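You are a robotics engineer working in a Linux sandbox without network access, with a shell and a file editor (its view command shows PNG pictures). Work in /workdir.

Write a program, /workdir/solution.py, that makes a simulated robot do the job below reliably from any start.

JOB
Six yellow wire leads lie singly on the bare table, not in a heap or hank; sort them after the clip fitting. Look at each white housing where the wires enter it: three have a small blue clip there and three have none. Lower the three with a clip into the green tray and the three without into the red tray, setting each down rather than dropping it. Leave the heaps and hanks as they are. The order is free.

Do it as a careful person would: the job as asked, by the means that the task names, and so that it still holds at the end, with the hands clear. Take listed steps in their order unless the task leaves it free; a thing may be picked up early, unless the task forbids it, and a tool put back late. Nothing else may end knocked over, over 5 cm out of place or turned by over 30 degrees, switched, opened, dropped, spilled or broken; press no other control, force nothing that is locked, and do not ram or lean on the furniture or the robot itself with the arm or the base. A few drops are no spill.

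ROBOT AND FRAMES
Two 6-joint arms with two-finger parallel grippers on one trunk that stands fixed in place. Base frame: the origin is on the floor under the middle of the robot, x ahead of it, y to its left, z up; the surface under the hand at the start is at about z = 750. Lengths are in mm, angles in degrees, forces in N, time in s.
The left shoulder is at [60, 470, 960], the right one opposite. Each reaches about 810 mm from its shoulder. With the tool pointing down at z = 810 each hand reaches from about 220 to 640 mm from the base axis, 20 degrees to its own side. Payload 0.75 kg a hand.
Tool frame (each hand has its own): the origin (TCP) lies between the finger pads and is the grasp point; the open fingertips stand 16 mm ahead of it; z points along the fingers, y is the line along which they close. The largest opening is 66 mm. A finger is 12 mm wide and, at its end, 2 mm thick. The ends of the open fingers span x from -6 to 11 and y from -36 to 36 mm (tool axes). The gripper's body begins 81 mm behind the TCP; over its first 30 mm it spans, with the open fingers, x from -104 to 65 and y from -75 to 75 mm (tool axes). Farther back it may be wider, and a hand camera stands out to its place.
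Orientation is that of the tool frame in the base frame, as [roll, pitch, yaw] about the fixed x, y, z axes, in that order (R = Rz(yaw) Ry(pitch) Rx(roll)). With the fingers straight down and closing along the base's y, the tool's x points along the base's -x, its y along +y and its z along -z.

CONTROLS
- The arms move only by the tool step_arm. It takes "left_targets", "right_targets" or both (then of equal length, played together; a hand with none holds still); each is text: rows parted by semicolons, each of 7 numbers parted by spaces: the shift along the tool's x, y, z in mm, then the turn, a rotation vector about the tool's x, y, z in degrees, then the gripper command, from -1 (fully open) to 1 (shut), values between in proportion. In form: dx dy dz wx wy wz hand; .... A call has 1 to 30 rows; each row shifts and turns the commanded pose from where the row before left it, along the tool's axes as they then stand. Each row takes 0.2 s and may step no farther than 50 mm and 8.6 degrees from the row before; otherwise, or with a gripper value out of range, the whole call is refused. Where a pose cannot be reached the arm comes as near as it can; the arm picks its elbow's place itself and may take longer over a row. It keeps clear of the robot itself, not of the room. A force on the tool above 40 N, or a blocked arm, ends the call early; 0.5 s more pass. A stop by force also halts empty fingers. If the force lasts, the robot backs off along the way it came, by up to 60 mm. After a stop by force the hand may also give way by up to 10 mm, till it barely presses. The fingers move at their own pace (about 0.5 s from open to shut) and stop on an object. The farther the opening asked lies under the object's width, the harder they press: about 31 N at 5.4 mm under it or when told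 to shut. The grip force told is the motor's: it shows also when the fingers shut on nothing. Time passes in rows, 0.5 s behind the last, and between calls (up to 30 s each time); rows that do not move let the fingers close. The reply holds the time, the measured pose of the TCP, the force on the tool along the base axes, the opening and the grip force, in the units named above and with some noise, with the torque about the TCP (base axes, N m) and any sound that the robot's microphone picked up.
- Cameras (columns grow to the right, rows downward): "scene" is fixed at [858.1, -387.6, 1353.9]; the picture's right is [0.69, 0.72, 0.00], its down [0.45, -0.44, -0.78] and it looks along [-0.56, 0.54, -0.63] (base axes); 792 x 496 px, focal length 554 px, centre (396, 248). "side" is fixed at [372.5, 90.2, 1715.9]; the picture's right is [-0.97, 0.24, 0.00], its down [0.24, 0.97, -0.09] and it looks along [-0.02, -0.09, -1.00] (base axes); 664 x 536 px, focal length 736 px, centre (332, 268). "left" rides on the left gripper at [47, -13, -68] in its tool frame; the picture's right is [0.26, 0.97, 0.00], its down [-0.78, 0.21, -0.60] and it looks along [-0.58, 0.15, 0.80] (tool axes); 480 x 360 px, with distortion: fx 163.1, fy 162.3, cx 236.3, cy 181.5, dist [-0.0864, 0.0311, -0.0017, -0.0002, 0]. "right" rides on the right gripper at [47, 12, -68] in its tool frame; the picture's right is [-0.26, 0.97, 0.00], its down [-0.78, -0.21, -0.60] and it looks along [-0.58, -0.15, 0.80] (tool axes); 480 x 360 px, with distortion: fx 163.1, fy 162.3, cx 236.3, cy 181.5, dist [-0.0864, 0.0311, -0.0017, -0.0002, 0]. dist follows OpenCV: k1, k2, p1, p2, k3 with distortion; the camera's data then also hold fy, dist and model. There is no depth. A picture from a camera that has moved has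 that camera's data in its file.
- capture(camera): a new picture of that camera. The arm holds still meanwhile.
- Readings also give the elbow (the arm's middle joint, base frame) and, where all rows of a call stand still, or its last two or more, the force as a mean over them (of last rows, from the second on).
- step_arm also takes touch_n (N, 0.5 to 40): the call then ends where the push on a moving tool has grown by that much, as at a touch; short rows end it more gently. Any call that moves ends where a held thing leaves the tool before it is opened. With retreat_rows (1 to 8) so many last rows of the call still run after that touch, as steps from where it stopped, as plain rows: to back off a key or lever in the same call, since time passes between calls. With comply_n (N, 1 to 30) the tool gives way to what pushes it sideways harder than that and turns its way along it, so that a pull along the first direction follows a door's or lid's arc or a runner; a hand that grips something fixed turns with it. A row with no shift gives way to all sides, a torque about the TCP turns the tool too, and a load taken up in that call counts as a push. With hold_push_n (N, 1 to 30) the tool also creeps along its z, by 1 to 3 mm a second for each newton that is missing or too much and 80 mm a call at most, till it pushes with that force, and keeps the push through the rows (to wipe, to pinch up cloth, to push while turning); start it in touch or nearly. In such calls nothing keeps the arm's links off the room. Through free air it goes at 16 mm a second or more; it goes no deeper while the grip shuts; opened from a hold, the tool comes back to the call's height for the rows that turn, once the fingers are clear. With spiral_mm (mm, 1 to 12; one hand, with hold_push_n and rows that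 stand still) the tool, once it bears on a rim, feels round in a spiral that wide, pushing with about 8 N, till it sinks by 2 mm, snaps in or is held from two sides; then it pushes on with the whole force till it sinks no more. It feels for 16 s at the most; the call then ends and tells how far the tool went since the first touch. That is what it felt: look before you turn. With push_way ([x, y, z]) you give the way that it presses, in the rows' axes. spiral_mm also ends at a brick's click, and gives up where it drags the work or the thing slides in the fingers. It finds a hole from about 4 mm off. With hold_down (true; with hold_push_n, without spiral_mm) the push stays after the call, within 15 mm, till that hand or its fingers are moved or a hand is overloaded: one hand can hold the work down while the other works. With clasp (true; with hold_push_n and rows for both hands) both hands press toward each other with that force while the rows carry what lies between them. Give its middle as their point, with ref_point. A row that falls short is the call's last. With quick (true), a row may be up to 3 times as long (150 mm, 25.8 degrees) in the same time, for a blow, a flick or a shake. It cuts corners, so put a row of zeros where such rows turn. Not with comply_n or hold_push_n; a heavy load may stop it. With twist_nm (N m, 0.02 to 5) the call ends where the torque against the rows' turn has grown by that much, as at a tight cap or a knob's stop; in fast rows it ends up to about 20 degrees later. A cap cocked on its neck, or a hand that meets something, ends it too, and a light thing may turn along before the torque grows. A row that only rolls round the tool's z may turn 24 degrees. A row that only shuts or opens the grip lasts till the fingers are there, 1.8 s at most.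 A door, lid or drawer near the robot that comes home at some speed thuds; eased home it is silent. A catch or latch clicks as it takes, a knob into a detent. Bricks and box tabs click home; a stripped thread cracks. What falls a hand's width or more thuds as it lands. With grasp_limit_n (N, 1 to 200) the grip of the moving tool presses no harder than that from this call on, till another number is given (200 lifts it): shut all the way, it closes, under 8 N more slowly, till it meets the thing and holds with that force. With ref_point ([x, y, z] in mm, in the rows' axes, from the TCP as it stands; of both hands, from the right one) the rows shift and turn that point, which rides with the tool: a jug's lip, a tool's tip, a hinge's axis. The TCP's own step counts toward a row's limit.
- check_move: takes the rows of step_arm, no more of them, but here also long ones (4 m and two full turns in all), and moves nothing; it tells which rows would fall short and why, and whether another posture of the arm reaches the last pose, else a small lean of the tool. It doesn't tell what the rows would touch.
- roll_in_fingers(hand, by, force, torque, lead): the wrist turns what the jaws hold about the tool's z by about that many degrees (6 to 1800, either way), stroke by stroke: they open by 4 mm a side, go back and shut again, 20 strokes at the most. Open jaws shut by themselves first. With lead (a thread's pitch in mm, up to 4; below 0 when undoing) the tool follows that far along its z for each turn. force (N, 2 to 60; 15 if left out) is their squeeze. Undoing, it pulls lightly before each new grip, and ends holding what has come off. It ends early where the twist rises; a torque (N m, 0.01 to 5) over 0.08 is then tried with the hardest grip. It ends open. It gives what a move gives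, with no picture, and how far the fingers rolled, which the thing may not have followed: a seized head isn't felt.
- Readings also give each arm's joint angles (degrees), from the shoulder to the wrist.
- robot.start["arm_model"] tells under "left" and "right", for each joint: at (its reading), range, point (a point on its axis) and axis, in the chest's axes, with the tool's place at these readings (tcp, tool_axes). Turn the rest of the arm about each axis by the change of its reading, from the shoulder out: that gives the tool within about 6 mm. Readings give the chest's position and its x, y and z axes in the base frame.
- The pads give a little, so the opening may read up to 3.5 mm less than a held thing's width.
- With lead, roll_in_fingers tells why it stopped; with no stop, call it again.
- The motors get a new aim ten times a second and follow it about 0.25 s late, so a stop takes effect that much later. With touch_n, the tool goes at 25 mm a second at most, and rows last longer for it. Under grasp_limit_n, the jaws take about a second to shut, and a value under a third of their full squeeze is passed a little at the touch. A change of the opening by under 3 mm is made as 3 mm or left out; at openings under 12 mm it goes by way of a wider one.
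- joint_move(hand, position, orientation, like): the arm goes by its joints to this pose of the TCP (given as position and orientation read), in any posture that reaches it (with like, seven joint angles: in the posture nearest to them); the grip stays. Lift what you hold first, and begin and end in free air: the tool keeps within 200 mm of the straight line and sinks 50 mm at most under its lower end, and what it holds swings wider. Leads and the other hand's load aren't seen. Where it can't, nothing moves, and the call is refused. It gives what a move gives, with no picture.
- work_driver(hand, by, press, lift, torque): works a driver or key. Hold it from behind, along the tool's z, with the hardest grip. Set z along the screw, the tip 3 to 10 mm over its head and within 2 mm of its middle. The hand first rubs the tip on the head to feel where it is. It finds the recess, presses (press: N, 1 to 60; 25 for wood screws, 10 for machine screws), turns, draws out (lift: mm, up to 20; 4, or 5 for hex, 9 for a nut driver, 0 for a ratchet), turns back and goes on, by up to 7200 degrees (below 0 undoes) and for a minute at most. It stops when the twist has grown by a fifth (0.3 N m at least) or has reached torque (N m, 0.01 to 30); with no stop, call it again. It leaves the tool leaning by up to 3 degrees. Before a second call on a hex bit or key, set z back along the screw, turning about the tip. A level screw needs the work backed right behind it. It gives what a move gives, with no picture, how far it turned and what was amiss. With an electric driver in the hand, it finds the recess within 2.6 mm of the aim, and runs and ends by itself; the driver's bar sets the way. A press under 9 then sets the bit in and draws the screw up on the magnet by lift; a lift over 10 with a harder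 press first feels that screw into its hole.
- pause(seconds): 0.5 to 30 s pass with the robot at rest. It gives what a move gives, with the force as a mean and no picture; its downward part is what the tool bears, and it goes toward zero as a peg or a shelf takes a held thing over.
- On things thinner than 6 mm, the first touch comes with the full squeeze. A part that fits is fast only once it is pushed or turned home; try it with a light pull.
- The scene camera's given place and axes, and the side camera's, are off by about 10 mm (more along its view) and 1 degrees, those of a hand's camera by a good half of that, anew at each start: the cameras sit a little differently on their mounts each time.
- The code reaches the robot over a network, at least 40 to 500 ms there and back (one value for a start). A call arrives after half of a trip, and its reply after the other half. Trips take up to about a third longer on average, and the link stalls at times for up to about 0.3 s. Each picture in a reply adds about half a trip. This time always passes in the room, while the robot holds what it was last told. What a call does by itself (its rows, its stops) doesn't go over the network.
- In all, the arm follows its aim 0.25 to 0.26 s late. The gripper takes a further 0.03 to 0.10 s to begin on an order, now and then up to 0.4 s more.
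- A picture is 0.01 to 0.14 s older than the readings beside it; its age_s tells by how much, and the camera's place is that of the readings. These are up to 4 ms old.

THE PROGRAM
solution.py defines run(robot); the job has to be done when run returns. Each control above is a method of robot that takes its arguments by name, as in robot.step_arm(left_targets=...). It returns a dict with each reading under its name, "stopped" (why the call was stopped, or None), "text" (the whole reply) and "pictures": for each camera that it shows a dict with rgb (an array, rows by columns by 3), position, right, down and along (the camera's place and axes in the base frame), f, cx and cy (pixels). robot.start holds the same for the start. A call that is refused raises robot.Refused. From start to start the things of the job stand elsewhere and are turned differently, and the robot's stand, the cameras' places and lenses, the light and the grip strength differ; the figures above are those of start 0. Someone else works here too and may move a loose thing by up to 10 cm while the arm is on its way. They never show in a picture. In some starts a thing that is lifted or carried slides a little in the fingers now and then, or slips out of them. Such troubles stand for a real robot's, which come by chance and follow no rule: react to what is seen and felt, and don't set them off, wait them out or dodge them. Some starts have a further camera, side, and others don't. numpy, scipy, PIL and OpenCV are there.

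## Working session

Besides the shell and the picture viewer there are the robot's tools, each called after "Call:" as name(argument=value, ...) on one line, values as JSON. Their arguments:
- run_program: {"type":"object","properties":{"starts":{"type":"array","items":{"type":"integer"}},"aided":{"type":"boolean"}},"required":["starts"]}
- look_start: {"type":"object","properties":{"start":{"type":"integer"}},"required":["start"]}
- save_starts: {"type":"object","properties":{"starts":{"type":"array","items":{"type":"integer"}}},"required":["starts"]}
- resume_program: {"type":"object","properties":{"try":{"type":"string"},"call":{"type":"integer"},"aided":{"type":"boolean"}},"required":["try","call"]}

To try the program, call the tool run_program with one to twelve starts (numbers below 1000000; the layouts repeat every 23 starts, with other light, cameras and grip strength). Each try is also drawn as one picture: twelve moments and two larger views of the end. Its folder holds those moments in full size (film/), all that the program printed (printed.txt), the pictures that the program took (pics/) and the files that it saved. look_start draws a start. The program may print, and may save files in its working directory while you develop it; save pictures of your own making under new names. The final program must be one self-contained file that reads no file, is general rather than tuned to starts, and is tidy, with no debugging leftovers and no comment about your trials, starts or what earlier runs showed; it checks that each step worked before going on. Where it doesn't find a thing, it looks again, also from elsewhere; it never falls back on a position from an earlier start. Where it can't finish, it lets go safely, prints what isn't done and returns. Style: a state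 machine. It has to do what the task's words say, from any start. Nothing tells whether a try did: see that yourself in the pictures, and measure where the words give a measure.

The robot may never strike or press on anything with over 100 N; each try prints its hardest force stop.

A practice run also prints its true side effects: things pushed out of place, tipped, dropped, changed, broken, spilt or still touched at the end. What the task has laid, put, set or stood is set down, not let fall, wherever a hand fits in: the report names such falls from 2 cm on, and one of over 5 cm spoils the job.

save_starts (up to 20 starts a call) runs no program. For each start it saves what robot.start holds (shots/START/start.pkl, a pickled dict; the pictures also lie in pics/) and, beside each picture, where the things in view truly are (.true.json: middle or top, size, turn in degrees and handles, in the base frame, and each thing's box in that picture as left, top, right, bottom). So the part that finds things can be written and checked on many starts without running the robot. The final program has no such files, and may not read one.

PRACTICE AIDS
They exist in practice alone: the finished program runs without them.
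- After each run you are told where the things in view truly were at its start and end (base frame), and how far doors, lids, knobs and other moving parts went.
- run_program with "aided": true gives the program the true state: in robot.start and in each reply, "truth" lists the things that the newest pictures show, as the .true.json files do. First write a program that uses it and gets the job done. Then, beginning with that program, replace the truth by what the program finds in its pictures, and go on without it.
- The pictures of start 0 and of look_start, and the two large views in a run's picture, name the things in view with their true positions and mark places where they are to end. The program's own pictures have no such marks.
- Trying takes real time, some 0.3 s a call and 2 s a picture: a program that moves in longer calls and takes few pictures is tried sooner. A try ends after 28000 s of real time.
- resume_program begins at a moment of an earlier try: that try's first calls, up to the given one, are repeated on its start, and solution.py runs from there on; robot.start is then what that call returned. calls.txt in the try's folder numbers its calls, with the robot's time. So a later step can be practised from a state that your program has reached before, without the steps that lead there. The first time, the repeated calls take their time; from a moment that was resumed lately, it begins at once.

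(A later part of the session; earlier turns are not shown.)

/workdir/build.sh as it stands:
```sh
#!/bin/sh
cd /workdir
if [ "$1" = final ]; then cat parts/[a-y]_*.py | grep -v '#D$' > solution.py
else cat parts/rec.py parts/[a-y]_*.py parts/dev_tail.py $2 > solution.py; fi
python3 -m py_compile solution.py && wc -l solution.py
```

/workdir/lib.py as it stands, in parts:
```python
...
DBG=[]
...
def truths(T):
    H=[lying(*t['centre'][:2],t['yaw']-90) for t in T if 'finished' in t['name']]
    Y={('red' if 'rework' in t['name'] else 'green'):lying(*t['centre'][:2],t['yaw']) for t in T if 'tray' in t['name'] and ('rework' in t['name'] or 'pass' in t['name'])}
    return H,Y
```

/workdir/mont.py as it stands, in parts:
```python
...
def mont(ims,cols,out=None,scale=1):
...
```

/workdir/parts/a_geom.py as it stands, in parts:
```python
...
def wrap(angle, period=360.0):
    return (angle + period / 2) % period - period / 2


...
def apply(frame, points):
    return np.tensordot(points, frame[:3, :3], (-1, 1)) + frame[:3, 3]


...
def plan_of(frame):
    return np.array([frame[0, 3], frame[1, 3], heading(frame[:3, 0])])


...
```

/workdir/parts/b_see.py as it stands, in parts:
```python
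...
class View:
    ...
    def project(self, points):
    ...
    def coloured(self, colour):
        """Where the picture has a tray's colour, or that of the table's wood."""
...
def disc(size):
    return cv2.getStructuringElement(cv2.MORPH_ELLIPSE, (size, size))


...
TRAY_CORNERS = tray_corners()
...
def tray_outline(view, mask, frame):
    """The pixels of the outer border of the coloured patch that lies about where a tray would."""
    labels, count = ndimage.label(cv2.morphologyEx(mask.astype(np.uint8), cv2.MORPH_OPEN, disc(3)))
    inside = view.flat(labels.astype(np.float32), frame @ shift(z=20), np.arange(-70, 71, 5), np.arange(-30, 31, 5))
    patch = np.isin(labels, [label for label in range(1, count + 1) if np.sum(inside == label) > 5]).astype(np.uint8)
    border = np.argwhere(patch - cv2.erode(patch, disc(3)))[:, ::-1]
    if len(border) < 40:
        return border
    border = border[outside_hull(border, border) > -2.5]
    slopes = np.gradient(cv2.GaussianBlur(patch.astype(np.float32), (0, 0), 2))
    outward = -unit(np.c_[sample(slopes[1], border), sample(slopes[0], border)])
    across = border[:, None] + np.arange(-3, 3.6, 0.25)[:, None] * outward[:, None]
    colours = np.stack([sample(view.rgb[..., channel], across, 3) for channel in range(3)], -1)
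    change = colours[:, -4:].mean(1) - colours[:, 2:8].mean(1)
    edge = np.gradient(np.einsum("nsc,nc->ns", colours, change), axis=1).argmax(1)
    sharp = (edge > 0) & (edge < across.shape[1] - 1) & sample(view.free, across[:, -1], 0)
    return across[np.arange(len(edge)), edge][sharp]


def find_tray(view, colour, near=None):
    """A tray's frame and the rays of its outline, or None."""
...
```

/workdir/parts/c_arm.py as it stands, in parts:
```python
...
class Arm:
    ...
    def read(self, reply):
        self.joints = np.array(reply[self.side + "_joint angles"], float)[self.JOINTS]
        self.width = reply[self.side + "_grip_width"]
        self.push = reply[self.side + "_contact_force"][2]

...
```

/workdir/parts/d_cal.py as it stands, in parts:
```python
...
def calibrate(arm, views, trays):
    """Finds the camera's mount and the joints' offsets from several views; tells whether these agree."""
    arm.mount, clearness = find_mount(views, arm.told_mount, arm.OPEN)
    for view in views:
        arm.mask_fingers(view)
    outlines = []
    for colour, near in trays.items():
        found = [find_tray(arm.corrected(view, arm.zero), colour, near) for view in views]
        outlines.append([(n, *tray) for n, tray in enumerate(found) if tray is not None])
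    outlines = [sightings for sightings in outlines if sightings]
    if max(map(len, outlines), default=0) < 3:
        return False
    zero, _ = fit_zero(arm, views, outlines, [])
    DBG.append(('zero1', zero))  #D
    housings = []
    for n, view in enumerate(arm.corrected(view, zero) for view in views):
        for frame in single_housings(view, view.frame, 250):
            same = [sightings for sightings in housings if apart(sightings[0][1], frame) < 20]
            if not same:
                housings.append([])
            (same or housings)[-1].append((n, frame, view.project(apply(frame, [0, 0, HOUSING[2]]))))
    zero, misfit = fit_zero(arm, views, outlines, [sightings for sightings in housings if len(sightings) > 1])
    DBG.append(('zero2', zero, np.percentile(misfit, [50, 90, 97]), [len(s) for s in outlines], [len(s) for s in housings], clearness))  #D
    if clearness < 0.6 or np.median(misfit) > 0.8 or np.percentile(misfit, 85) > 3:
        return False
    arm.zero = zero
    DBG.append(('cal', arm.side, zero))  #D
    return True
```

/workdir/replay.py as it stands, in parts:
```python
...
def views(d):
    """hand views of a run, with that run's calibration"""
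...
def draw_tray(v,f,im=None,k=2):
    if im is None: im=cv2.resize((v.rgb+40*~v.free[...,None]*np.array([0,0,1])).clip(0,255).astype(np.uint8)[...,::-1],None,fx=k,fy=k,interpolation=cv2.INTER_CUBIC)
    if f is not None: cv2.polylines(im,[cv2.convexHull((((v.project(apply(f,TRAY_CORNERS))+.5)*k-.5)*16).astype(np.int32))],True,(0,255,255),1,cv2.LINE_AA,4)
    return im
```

```bash
cd /workdir && cat parts/f_job.py parts/rec.py parts/dev_tail.py; cat rep.py pics.py replay.py lib.py t7.py; ls runs
```

```text
# ----------------------------------------------------------- state machine

class Unfinished(Exception):
    """The job can't be taken any further."""


class Sorter:
    """Each state is a method that does one step, checks it and returns the next state."""

    def __init__(self, robot):
        self.robot = robot
        self.arms = [Arm(robot, side) for side in ("right", "left")]
        self.fixed = [name for name in robot.start["pictures"] if name not in ("left", "right")]
        self.arm = None
        self.trays = {}
        self.sorted = {"red": [], "green": []}   # the housings' frames, in their tray's frame
        self.spots = []                          # where single housings were seen
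        self.spot = None
        self.lead = None
        self.fallen = False
        self.searches = 0
        self.troubles = 0

    def run(self):
        state = self.survey
        while state:
            DBG.append(('state', state.__name__, len(LOG)))  #D
            try:
                state = state()
            except (Blocked, self.robot.Refused) as error:
                self.trouble(f"{state.__name__}: {error}")
                state = self.back_off

    def trouble(self, what):
        print("Trying again after", what)
        self.troubles += 1
        if self.troubles > 20:
            raise Unfinished(what)

    def use(self, arm):
        """Gives one arm the table; the other one waits aside."""
        if self.arm not in (None, arm):
            self.arm.park()
        self.arm = arm

    def nearest_arm(self, frame):
        return min(self.arms, key=lambda arm: np.linalg.norm(arm.shoulder - frame[:3, 3]))

    def look_at(self, point, distance, yaw=None, twist=0.0, pitch=0.0):
        arm = self.arm
        if yaw is None:
            yaw = heading(point - arm.shoulder) + 180 + arm.sign * twist
        arm.travel(arm.viewpoint(point, distance, yaw, pitch))
        arm.grip(arm.OPEN)
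        return arm.look()

    def note_tray(self, view, colour):
        """Brings a tray's frame up to date from a view; tells whether that shows it."""
        old = self.trays.get(colour)
        found = find_tray(view, colour, old)
        if found is not None:
            flipped = old is not None and found[0][:3, 0] @ old[:3, 0] < 0
            self.trays[colour] = found[0] @ turn(z=180 * flipped)
        return found is not None

    def note_spots(self, frames):
        self.spots = frames + [spot for spot in self.spots if all(apart(spot, frame) > 30 for frame in frames)]

    def in_tray(self, colour):
        return [self.trays[colour] @ berth for berth in self.sorted[colour]]

    def overviews(self):
        """Pictures of the whole table: from the fixed cameras, then from each hand in several directions."""
        for name in self.fixed:
            yield View(self.robot.capture(camera=name)["pictures"][name])
        for twist, arm in itertools.product((0, 110, -110), self.arms):
            self.use(arm)
            yield self.look_at(np.array([420, arm.sign * 130, TABLE]), 340, twist=twist)

    # ---- states

    def survey(self):
        for arm in self.arms:
            arm.park()
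        for view in self.overviews():
            for colour in self.sorted.keys() - self.trays.keys():
                self.note_tray(view, colour)
            if len(self.trays) == len(self.sorted):
                return self.calibrate
        raise Unfinished("a tray isn't to be seen")

    def calibrate(self):
        """Each hand looks at the tray on its side, and the table before it, from places far apart."""
        for arm in reversed(self.arms):
            self.use(arm)
            colour = min(self.trays, key=lambda c: np.linalg.norm(self.trays[c][:3, 3] - arm.shoulder))
            for attempt in range(4):
                middle = self.trays[colour][:3, 3] - [70, 0, 0]
                views = []
                for twist, distance, aside in ((0, 320, -90), (0, 280, 90), (-75, 300, 0), (30, 230, 0), (85, 300, 70), (85, 300, -70)):
                    yaw = heading(middle - arm.shoulder) + 180 + arm.sign * (twist + 10 * attempt)
                    views.append(self.look_at(middle + apply(turn(z=yaw), [0, aside, 0]), distance, yaw))
                agreed = calibrate(arm, views, self.trays)
                for view in (arm.corrected(view, arm.zero) for view in views):
                    self.note_tray(view, colour)
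                    if agreed:
                        self.note_spots([f for f in single_housings(view, view.frame, 280) if self.nearest_arm(f) is arm])
                if agreed:
                    break
            else:
                raise Unfinished(f"the {arm.side} hand's pictures don't agree")
        return self.choose

    def choose(self):
        self.lead, self.fallen = None, False
        if all(len(berths) >= EACH for berths in self.sorted.values()):
            return None
        if not self.spots:
            return self.search
        self.spots.sort(key=lambda spot: (self.nearest_arm(spot) is not self.arm, spot[0, 3]))
        self.spot = self.spots.pop(0)
        self.use(self.nearest_arm(self.spot))
        return self.inspect

    def search(self):
        """Looks all over the table for the leads that are still missing."""
        self.searches += 1
        self.use(None)
        for view in itertools.islice(self.overviews(), self.searches - 1, None):
            self.note_spots(single_housings(view, lying(400, 0, 0), 400))
            if self.spots:
                return self.choose
        raise Unfinished("no further single lead is to be seen")

    def inspect(self):
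        """Looks at the whole lead from above, to see how its wires run."""
        for twist in (110, -110, 0):
            view = self.look_at(self.spot[:3, 3], 240, self.across(self.spot, twist))
            seen = sorted(single_housings(view, self.spot, 130, self.fallen), key=lambda frame: apart(frame, self.spot))
            if seen and apart(seen[0], self.spot) < 45:
                frame = facing_wires(view, seen.pop(0))
                clearness, aside = trace_wires(view, frame)
                DBG.append(('lead', frame, clearness, aside))  #D
                self.note_spots(seen)
                for colour in self.trays:
                    self.note_tray(view, colour)
                if clearness > 0.05:
                    self.lead = Lead(frame, heading([WIRE, aside]), view.frame[:3, 3])
                    return self.read_clip
        return self.choose

    def across(self, frame, twist):
        """The hand's yaw, nearest to a twist, at which a lead lies across the picture whichever way it points."""
        wanted = heading(frame[:3, 3] - self.arm.shoulder) + 180 + self.arm.sign * twist
        yaw = wanted + wrap(plan_of(frame)[2] + 90 - wanted, 180)
        return wanted + np.clip(yaw - wanted, -45, 45)

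    def read_clip(self):
        """Looks closely at the housing from the side where the wires enter it."""
        arm, lead = self.arm, self.lead
        arm.grip(40)
        for back, aside in ((15, 0), (45, 0), (20, 40), (20, -40)):
            place = lead.frame @ shift(-back, aside, 45)
            arm.travel(arm.leaned(fingers_at(place), place[:3, 3]))
            view = arm.look()
            frame, contrast = fit_housing(view, fit_housing(view, lead.frame, 8, 10)[0], 2, 5)
            blue = blue_area(view, frame)
            DBG.append(('close', frame, contrast, blue, plan_of(inverse(lead.frame) @ frame)))  #D
            if contrast > 0.1 and not 3 < blue < 9:
                lead.bend -= plan_of(inverse(lead.frame) @ frame)[2]
                lead.frame, lead.colour = frame, "green" if blue >= 9 else "red"
                return self.plan
        self.trouble("a close look that didn't show the housing")
        self.spots.append(lead.frame)
        return self.choose

    def plan(self):
        arm, lead = self.arm, self.lead

        def judge(pitch):
            taking, grasp = plan_grasp(arm, lead, pitch, self.trays.values(), self.spots)
            if grasp is None:
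                return np.inf, None
            laying, berth = plan_berth(arm, lead, pitch, self.trays[lead.colour], self.in_tray(lead.colour))
            return taking + laying, (pitch, *grasp, berth)

        cost, plan = cheapest([(pitch ** 2 / 20, pitch) for pitch in range(-30, 31, 10)], judge)
        if np.isinf(cost):
            raise Unfinished("out of reach")
        lead.pitch, lead.grasp, lead.opening, lead.berth = plan
        DBG.append(('plan', cost, lead.pitch, lead.opening, lean_and_yaw(lead.grasp)[0], plan_of(lead.berth), lead.berth[2, :2], lead.bend))  #D
        return self.grasp

    def grasp(self):
        arm, lead = self.arm, self.lead
        arm.grip(lead.opening)
        arm.move(shift(z=CARRY) @ lead.grasp, pace=15, rest=0)
        arm.touch_down(lead.grasp)
        DBG.append(('touch', arm.tip - apply(lead.grasp, TIP)))  #D
        arm.grip(0)
        if not arm.holds():
            self.trouble("a grasp that missed")
            arm.grip(lead.opening)
            self.spot = lead.frame
            return self.inspect
        arm.move(shift(z=10) @ lead.grasp, pace=5, rest=0)
        lifted = carried(lead.frame, lead.pitch)
        arm.move(arm.leaned(lifted, apply(lifted, TIP)), pace=10, rest=0)
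        return self.carry if arm.holds() else self.recover

    def carry(self):
        """Takes the lead to just before the tray's end, where the camera sees that end."""
        arm, lead = self.arm, self.lead
        before = carried(self.trays[lead.colour] @ lead.berth @ shift(x=-36), lead.pitch)
        clear = shift(x=max(0, TURNING - arm.tip[0])) @ arm.tool
        arm.move(*(arm.leaned(tool, apply(tool, TIP)) for tool in (clear, before)), pace=20)
        return self.line_up if arm.holds() else self.recover

    def line_up(self):
        arm, lead = self.arm, self.lead
        old = self.trays[lead.colour]
        if not self.note_tray(arm.look(), lead.colour):
            raise Unfinished("tray lost")
        DBG.append(('line up', plan_of(inverse(old) @ self.trays[lead.colour])))  #D
        if apart(old @ lead.berth, self.trays[lead.colour] @ lead.berth) > 15:
            return self.carry
        return self.set_down

    def set_down(self):
        arm, lead = self.arm, self.lead
        place = self.trays[lead.colour] @ lead.berth
        arm.move(carried(place @ shift(x=6), lead.pitch), pace=12, rest=0)
        arm.move(fingers_at(shift(z=19) @ place @ shift(x=4) @ turn(y=-3), lead.pitch), pace=10, rest=0)
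        arm.touch_down(fingers_at(place, lead.pitch))
        DBG.append(('touch', arm.tip - place[:3, 3]))  #D
        arm.grip(RELEASE)
        arm.move(arm.tool @ shift(z=-CARRY), pace=8, rest=0)
        return self.verify

    def verify(self):
        lead = self.lead
        tray = self.trays[lead.colour]
        view = self.look_at(apply(tray @ lead.berth, [45, 0, 0]), 260, lean_and_yaw(self.arm.tool)[1])
        self.note_tray(view, lead.colour)
        housings_in(view, self.trays[lead.colour])
        self.sorted[lead.colour].append(lying(*plan_of(lead.berth), TRAY_FLOOR))
        return self.choose

    def recover(self):
        self.arm.look()
        raise Unfinished("slipped")

    def back_off(self):
        raise Unfinished("blocked")


def run(robot):
    sorter = Sorter(robot)
    try:
        sorter.run()
    except Unfinished as reason:
        print("Not done:", reason)
    sorter.arm.holds() or sorter.use(None)

import pickle
LOG=[];DBG=[]
class Rec:
    def __init__(s,robot):
        s._r=robot; s.start=robot.start; s.Refused=robot.Refused; LOG.append(('start',{},robot.start))
    def __getattr__(s,n):
        f=getattr(s._r,n)
        def g(**k):
            r=f(**k); LOG.append((n,k,r)); return r
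        return g

_run=run
def run(robot):
    try: _run(Rec(robot))
    finally: pickle.dump((LOG,DBG),open('log.pkl','wb'))
from lib import *
np.set_printoptions(precision=1)
def fmt(x):
    if isinstance(x,np.ndarray) and x.shape==(4,4): return str(np.r_[plan_of(x),x[2,3]])
    if isinstance(x,(float,np.floating)): return '%.2f'%x
    if isinstance(x,(list,tuple)): return '('+' '.join(map(fmt,x))+')'
    return str(x)
if __name__=='__main__':
  only=[a[1:] for a in sys.argv[1:] if a[0]=='+']
  for d in [a for a in sys.argv[1:] if a[0]!='+']:
    L,D=pickle.load(open(f'runs/{d}/log.pkl','rb')); print('\n=====',d,end='')
    for e in D:
        if only and e[0] not in only: continue
        if e[0]=='state': print('\n' if e[1] in('choose','calibrate','plan','carry','recover') else '',e[1].upper()+'@%d'%sum(n=='capture' for n,_,_ in L[:e[2]]),end=' ')
        elif only or e[0] not in('move','single','tray','zero1','cal'): print(('\n' if only else '')+' '.join(' '.join(map(fmt,e[1:])).split()).replace('[ ','['),end='; ')
from lib import *
L,D=pickle.load(open(f'runs/{sys.argv[1]}/log.pkl','rb'))
P=[list(r['pictures'].values())[0]['rgb'][...,::-1].copy() for n,k,r in L if n=='capture']
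idx=eval('np.r_[%s]'%sys.argv[2]); ims=[]
for i in idx:
    if i>=len(P): break
    im=P[i][:220,40:440].copy() if P[i].shape[1]==480 else cv2.resize(P[i],(400,220),interpolation=cv2.INTER_AREA)
    cv2.putText(im,str(i),(2,215),0,.6,(0,255,255),2); ims.append(im)
mont(ims,min(4,len(ims)),'v/m.png',float(sys.argv[3]) if len(sys.argv)>3 else 1)
from lib import *
import lib
class End(Exception): pass
class Replay:
    class Refused(Exception): pass
    def __init__(s,d):
        s.L,s.D=pickle.load(open(f'runs/{d}/log.pkl','rb')); s.start=s.L[0][2]
def views(d):
    """hand views of a run, with that run's calibration"""
    rb=Replay(d); A={s:Arm(rb,s) for s in('left','right')}; Z=[e for e in rb.D if e[0]=='zero2']; out=[]
    for k,s in enumerate(A):
        P=[View(r['pictures'][s]) for n,kw,r in rb.L if n=='capture' and kw['camera']==s][:6]
        if P: A[s].mount=find_mount(P,A[s].told_mount,66)[0]
        C=[e for e in rb.D if e[0]=='cal' and e[1]==s]
        A[s].zero=C[-1][2] if C else Z[-k][1]
    for n,k,r in rb.L[1:]:
        if n=='step_arm':
            for a in A.values(): a.read(r)
        if n=='capture':
            rb.capture=lambda camera:r; c=k['camera']
            v=A[c].look() if c in A else View(r['pictures'][c]); v.arm=A.get(c); v.truth=r.get('truth'); out.append(v)
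    return out
def draw_tray(v,f,im=None,k=2):
    if im is None: im=cv2.resize((v.rgb+40*~v.free[...,None]*np.array([0,0,1])).clip(0,255).astype(np.uint8)[...,::-1],None,fx=k,fy=k,interpolation=cv2.INTER_CUBIC)
    if f is not None: cv2.polylines(im,[cv2.convexHull((((v.project(apply(f,TRAY_CORNERS))+.5)*k-.5)*16).astype(np.int32))],True,(0,255,255),1,cv2.LINE_AA,4)
    return im
import os; os.environ["OMP_NUM_THREADS"]=os.environ["OPENBLAS_NUM_THREADS"]="1"
import pickle,glob,json,os,time,sys
DBG=[]
for f in sorted(glob.glob('/workdir/parts/[a-y]_*.py')): exec(compile(open(f).read(),f,'exec'))
from cam import shot
from mont import mont
np.set_printoptions(precision=2,suppress=True,linewidth=200,floatmode='fixed',sign=' ')
def truths(T):
    H=[lying(*t['centre'][:2],t['yaw']-90) for t in T if 'finished' in t['name']]
    Y={('red' if 'rework' in t['name'] else 'green'):lying(*t['centre'][:2],t['yaw']) for t in T if 'tray' in t['name'] and ('rework' in t['name'] or 'pass' in t['name'])}
    return H,Y
from replay import *
for v in views('013_start0'):
    DBG.clear(); Y=truths(v.truth)[1]; o=''
    for c in Y:
        r=find_tray(v,c,Y[c]); o+=' | %s %s'%(c,None if r is None else wrap(plan_of(r[0])-plan_of(Y[c]),180))
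    print(o,*[np.array(d[2:]) for d in DBG])
003_start0
004_start0
005_start0
006_start1
006_start3
006_start9
007_start1
008_start1
008_start16
008_start21
008_start4
008_start5
008_start8
009_start4
010_start21
010_start4
010_start8
011_start0
012_start0
013_start0
014_start0
015_start0
016_start1
016_start21
016_start4
016_start5
```

```bash
cd /workdir && for s in 4 5 21; do python3 rep.py 016_start$s | tail -n 3; echo; python3 rep.py 016_start$s +tray | tail -n 2; echo; done; ls runs/016_start1 runs/016_start1/film
```

```text
 CHOOSE@29  INSPECT@29 [294.1 134.6 -89.5 750.0] 0.17 14.00;  READ_CLIP@30 [294.0 133.8 -89.3 750.0] 0.36 21.25 [0.8 -0.2 0.2]; 
 PLAN@31 30.91 0 26 [-0.0 0.0 0.0] [62.9 18.0 178.8] [0.1 0.0] 5.70;  GRASP@31 [-1.0 0.6 2.6]; 
 CARRY@31  LINE_UP@31 
green 1.30 366.62 1.00 4.13 0.37; 
green 0.36 119.49 0.51 2.80 3.96; 
 CHOOSE@17  INSPECT@17 [398.9 -37.1 -89.5 750.0] 0.16 18.00;  READ_CLIP@18 [398.5 -38.9 -89.1 750.0] 0.33 0.00 [1.8 -0.4 0.4]; 
 PLAN@19 45.54 0 26 [-0.0 0.0 0.0] [-62.2 -24.0 -8.1] [0.1 -0.4] 7.18;  GRASP@19 [0.4 -0.2 3.0]; 
 CARRY@19  LINE_UP@19 
red 0.73 250.57 1.00 2.25 0.37; 
red 0.52 145.57 0.54 4.86 0.80; 
 CHOOSE@17  INSPECT@17 [391.3 -32.6 -87.6 750.0] 0.16 14.00;  READ_CLIP@18 [392.7 -32.9 -88.9 750.0] 0.35 0.00 [0.4 1.4 -1.4]; 
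 PLAN@19 42.68 0 26 [-0.0 0.0 0.0] [-62.9 -24.0 -0.8] [0.1 -0.3] 7.24;  GRASP@19 [1.1 -0.4 1.5]; 
 CARRY@19  LINE_UP@19 
red 0.84 332.37 0.99 3.05 0.34; 
red 0.47 156.97 0.57 4.99 0.71; 
runs/016_start1:
calls.txt
film
film.png
log.pkl
pics
printed.txt
solution.py

runs/016_start1/film:
00_0s.png
01_22s.png
02_44s.png
03_74s.png
04_96s.png
05_123s.png
06_146s.png
07_188s.png
08_221s.png
09_279s.png
10_334s.png
11_408s.png
```

```bash
cd /workdir && cat > t8.py <<'E'
from replay import *
ims=[]
for s,c in ((4,'green'),(5,'red'),(21,'red')):
    V=views(f'016_start{s}'); 
    near=None
    for v in V[:-1]:
        r=find_tray(v,c,near)
        if r: near=r[0]
    v=V[-1]; im=draw_tray(v,near)
    m=v.coloured(c)&v.free
    o=tray_outline(v,m,near)
    for p in o: cv2.circle(im,tuple(((p+.5)*2).astype(int).tolist()),1,(255,0,255),-1)
    ims.append(im[:500]); ims.append(cv2.resize(np.dstack([m*255]*3).astype(np.uint8),None,fx=2,fy=2)[:500])
mont(ims,2,'v/m.png',.8)
E
python3 t8.py
```

```text
(no output)
```

View /workdir/v/m.png

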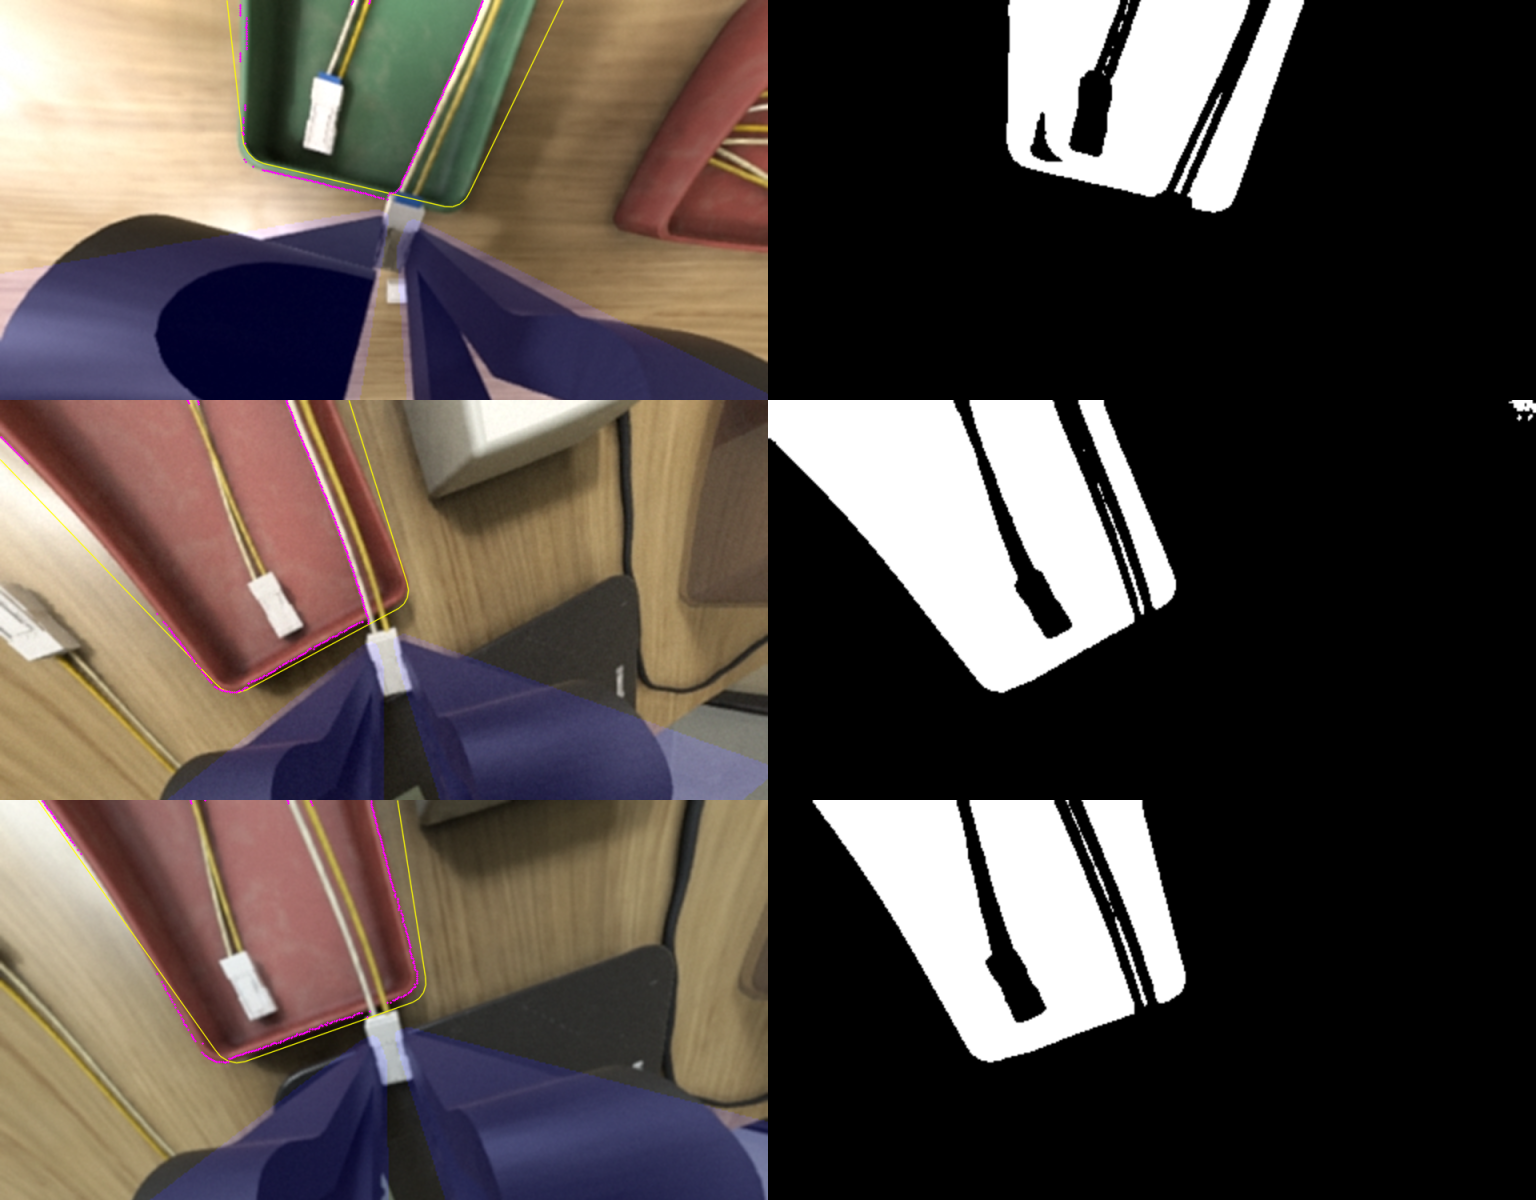

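```bash
cd /workdir && python3 - <<'E'
import re
p='parts/b_see.py'; s=open(p).read()
old=s[s.index("    labels, count = ndimage.label(cv2.morphologyEx(mask"):s.index("    border = np.argwhere(patch")]
new='''    labels, _ = ndimage.label(cv2.morphologyEx(mask.astype(np.uint8), cv2.MORPH_OPEN, disc(3)))
    corners = view.project(apply(frame, TRAY_CORNERS * [1.1, 1.3, 1]))
    within = cv2.fillConvexPoly(np.zeros(mask.shape, np.uint8), cv2.convexHull(corners.astype(np.int32)), 1)
    belongs = np.bincount(labels.ravel(), within.ravel()) > 20 + 0.5 * np.bincount(labels.ravel())
    patch = (belongs[labels] & (labels > 0)).astype(np.uint8)
'''
s=s.replace(old,new); open(p,'w').write(s)
p='parts/d_cal.py'; s=open(p).read()
s=s.replace("np.median(misfit) > 0.8","np.median(misfit) > 1.2"); open(p,'w').write(s)
E
cat > t7.py <<'E'
from replay import *
for d in sys.argv[1:]:
  R=[];o=''
  for i,v in enumerate(views(d)):
    if v.arm is None: continue
    Y=truths(v.truth)[1]; c='green' if v.arm.side=='left' else 'red'
    if c not in Y: continue
    DBG.clear(); r=find_tray(v,c,Y[c]); held=v.frame[2,3]<900
    if r is None: o+=' %d%s:None'%(i,'*'*int(held))
    else: o+=' %d%s:%s'%(i,'*'*int(held),','.join('%.0f'%x for x in wrap(plan_of(r[0])-plan_of(Y[c]),180)))
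  print(d,o)
E
python3 t7.py 016_start4 016_start5 016_start21
```

```text
016_start4  1:4,2,0 2:3,7,2 3:4,5,0 4:2,5,-0 5:5,6,0 6:4,7,0 7:6,1,-0 8:6,2,2 9:6,2,0 10:6,1,0 11:6,0,0 12:5,-1,0 13:8,-0,-0 14*:10,1,-1 15*:1,-0,0 16:5,-1,0 17:6,-0,0 18*:7,1,-1 19*:1,-0,1 20:4,-1,0 21:5,-0,0 22*:4,1,0 23*:-0,-1,2 24:4,-1,0 25:8,4,1 26*:None 27*:4,5,0 28:2,6,1 29:6,5,1 30*:7,-4,21 31*:4,5,1
016_start5  1:14,-5,-2 2:15,-4,1 3:13,-7,-0 4:13,-3,-0 5:15,-2,0 6:14,-2,-0 7:10,0,-0 8:8,4,0 9:8,1,0 10:10,0,0 11:10,0,1 12:9,-1,0 13:15,-0,-4 14*:13,-3,-1 15*:10,-0,1 16:11,0,1 17:11,0,-1 18*:12,-2,-2 19*:11,0,-0
016_start21  1:10,2,-0 2:10,1,-0 3:10,1,1 4:10,1,0 5:10,1,-0 6:9,1,0 7:3,6,-0 8:2,9,-0 9:4,8,-1 10:3,5,0 11:2,7,-0 12:1,5,-0 13:4,5,-0 14*:7,-8,-1 15*:1,5,1 16:2,7,1 17:3,5,-1 18*:5,3,-0 19*:0,6,1
```

```bash
cd /workdir && python3 rep.py 016_start1 | cut -c1-260 | tail -n 9; python3 pics.py 016_start1 23:25,27,28,31,32,35,36 1
```

```text
 PLAN@31 29.86 0 26 [0.0 0.0 0.0] [-62.7 18.0 -3.6] [0.1 -0.0] -0.96;  GRASP@31 [-0.7 -1.0 3.4]; 
 CARRY@31  LINE_UP@31 [-1.1 -0.9 -0.3];  SET_DOWN@32 [0.4 -0.6 3.9];  VERIFY@32 (([-59.3 19.2 -5.3] 0.43) ([-0.9 12.9 12.6] 0.04) ([73.8 15.7 -85.8] -0.02)); 
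 CHOOSE@33  INSPECT@33 [357.4 129.3 -89.5 750.0] 0.17 14.00;  READ_CLIP@34 [358.4 129.3 -90.0 750.0] 0.33 22.00 [0.0 1.0 -0.5]; 
 PLAN@35 28.69 0 26 [-0.0 0.0 0.0] [-62.8 -18.0 -1.9] [0.1 0.0] 6.42;  GRASP@35 [0.7 0.2 3.1]; 
 CARRY@35  LINE_UP@35 [0.3 -1.1 0.6];  SET_DOWN@36 [1.1 -0.3 4.7];  VERIFY@36 (([-58.8 20.0 -5.3] 0.42) ([-58.3 -13.6 -3.8] 0.40) ([-69.1 -44.1 -14.3] 0.07) ([-4.7 -37.7 48.3] 0.05) ([22.4 13.3 -3.8] 0.01) ([52.0 13.8 2.1] 0.03) ([29.5 -35.7 -112.7] 0.04) ([50
 CHOOSE@37  INSPECT@37 [417.8 129.7 -89.5 750.0] 0.17 -30.00;  READ_CLIP@38 [418.3 129.3 -89.8 750.0] 0.25 21.75 [0.4 0.5 -0.4]; 
 PLAN@39 28.78 0 26 [-0.0 0.0 0.0] [61.9 -3.0 -169.2] [0.1 0.3] -12.08;  GRASP@39 [0.0 -2.6 3.5]; 
 CARRY@39  LINE_UP@39 [1.3 -1.9 1.1];  SET_DOWN@40 [0.8 -1.5 8.0];  VERIFY@40 (([-58.6 27.2 -7.8] 0.40) ([-58.9 -12.5 -4.8] 0.42) ([1.0 18.8 -16.7] 0.04) ([4.4 -16.9 -1.8] 0.05) ([-8.2 -39.7 2.7] 0.02) ([45.7 -39.0 7.1] 0.05) ([67.2 -3.2 16.1] 0.44)); 
 CHOOSE@41 
```

View /workdir/v/m.png

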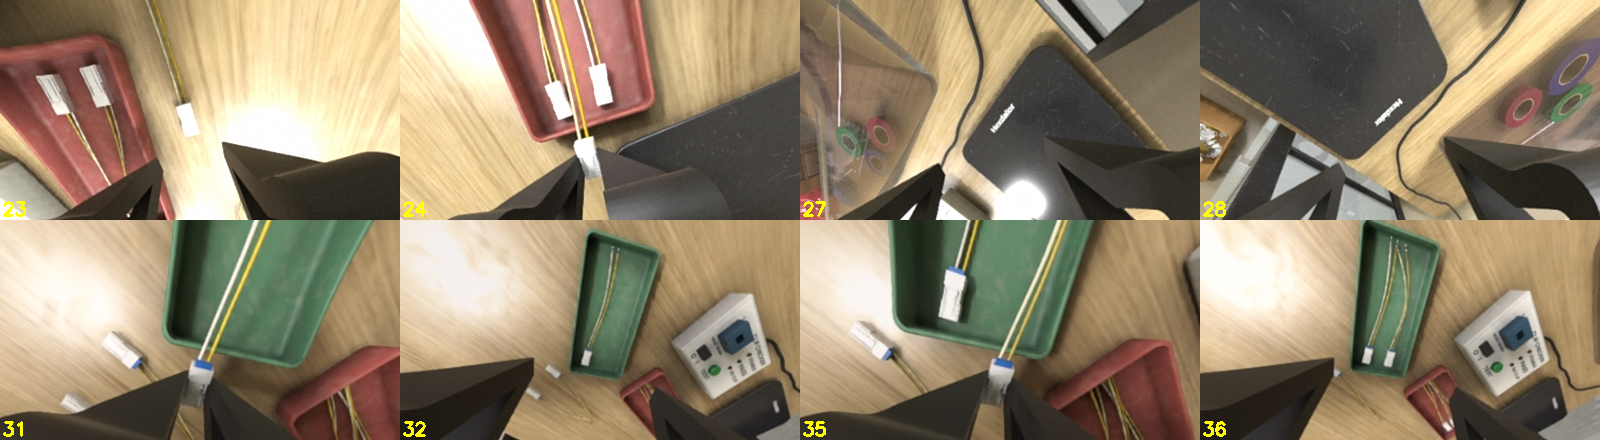

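```bash
cd /workdir && python3 pics.py 016_start1 25,40 2; python3 rep.py 016_start1 | cut -c1-200 | sed -n 2,3p;  python3 rep.py 016_start1 | cut -c1-200 | sed -n 12,13p
```

```text
===== 016_start1 SURVEY@0 
 CALIBRATE@2 [-0.0 -0.4 -0.1 0.6 -4.5 0.4] [0.4 1.3 1.6] (5 6) (6 1 3 1 1 3 1) 1.00; [-0.0 0.6 -1.7 -0.2 -0.1 -1.2] [0.5 1.8 2.4] (6 4) (4 5 5 1) 1.00; 
 CARRY@24  LINE_UP@24 [2.0 0.4 0.1];  SET_DOWN@25 [2.2 3.0 8.3];  VERIFY@25 (([-57.7 18.6 0.5] 0.39) ([-6.9 17.8 -12.9] 0.01) ([42.6 18.3 -94.9] 0.02) ([-58.0 1.9 -4.0] 0.34) ([64.1 16.8 -86.0] 0.01) 
 CHOOSE@26  INSPECT@26 
```

View /workdir/v/m.png

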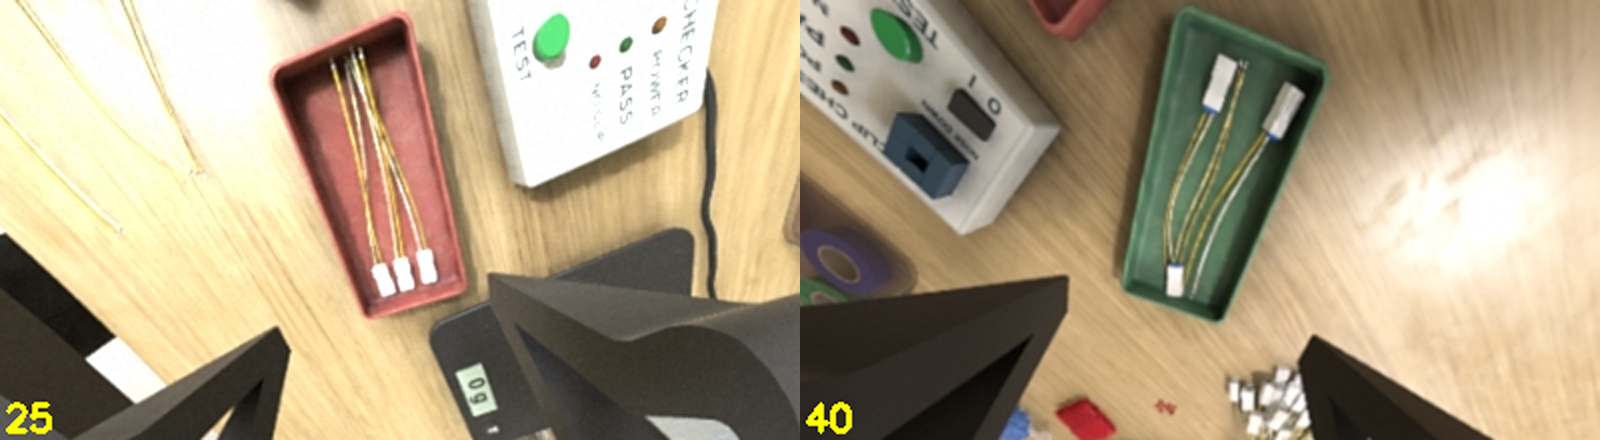

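```bash
cd /workdir && ./build.sh
```

```text
1016 solution.py
```

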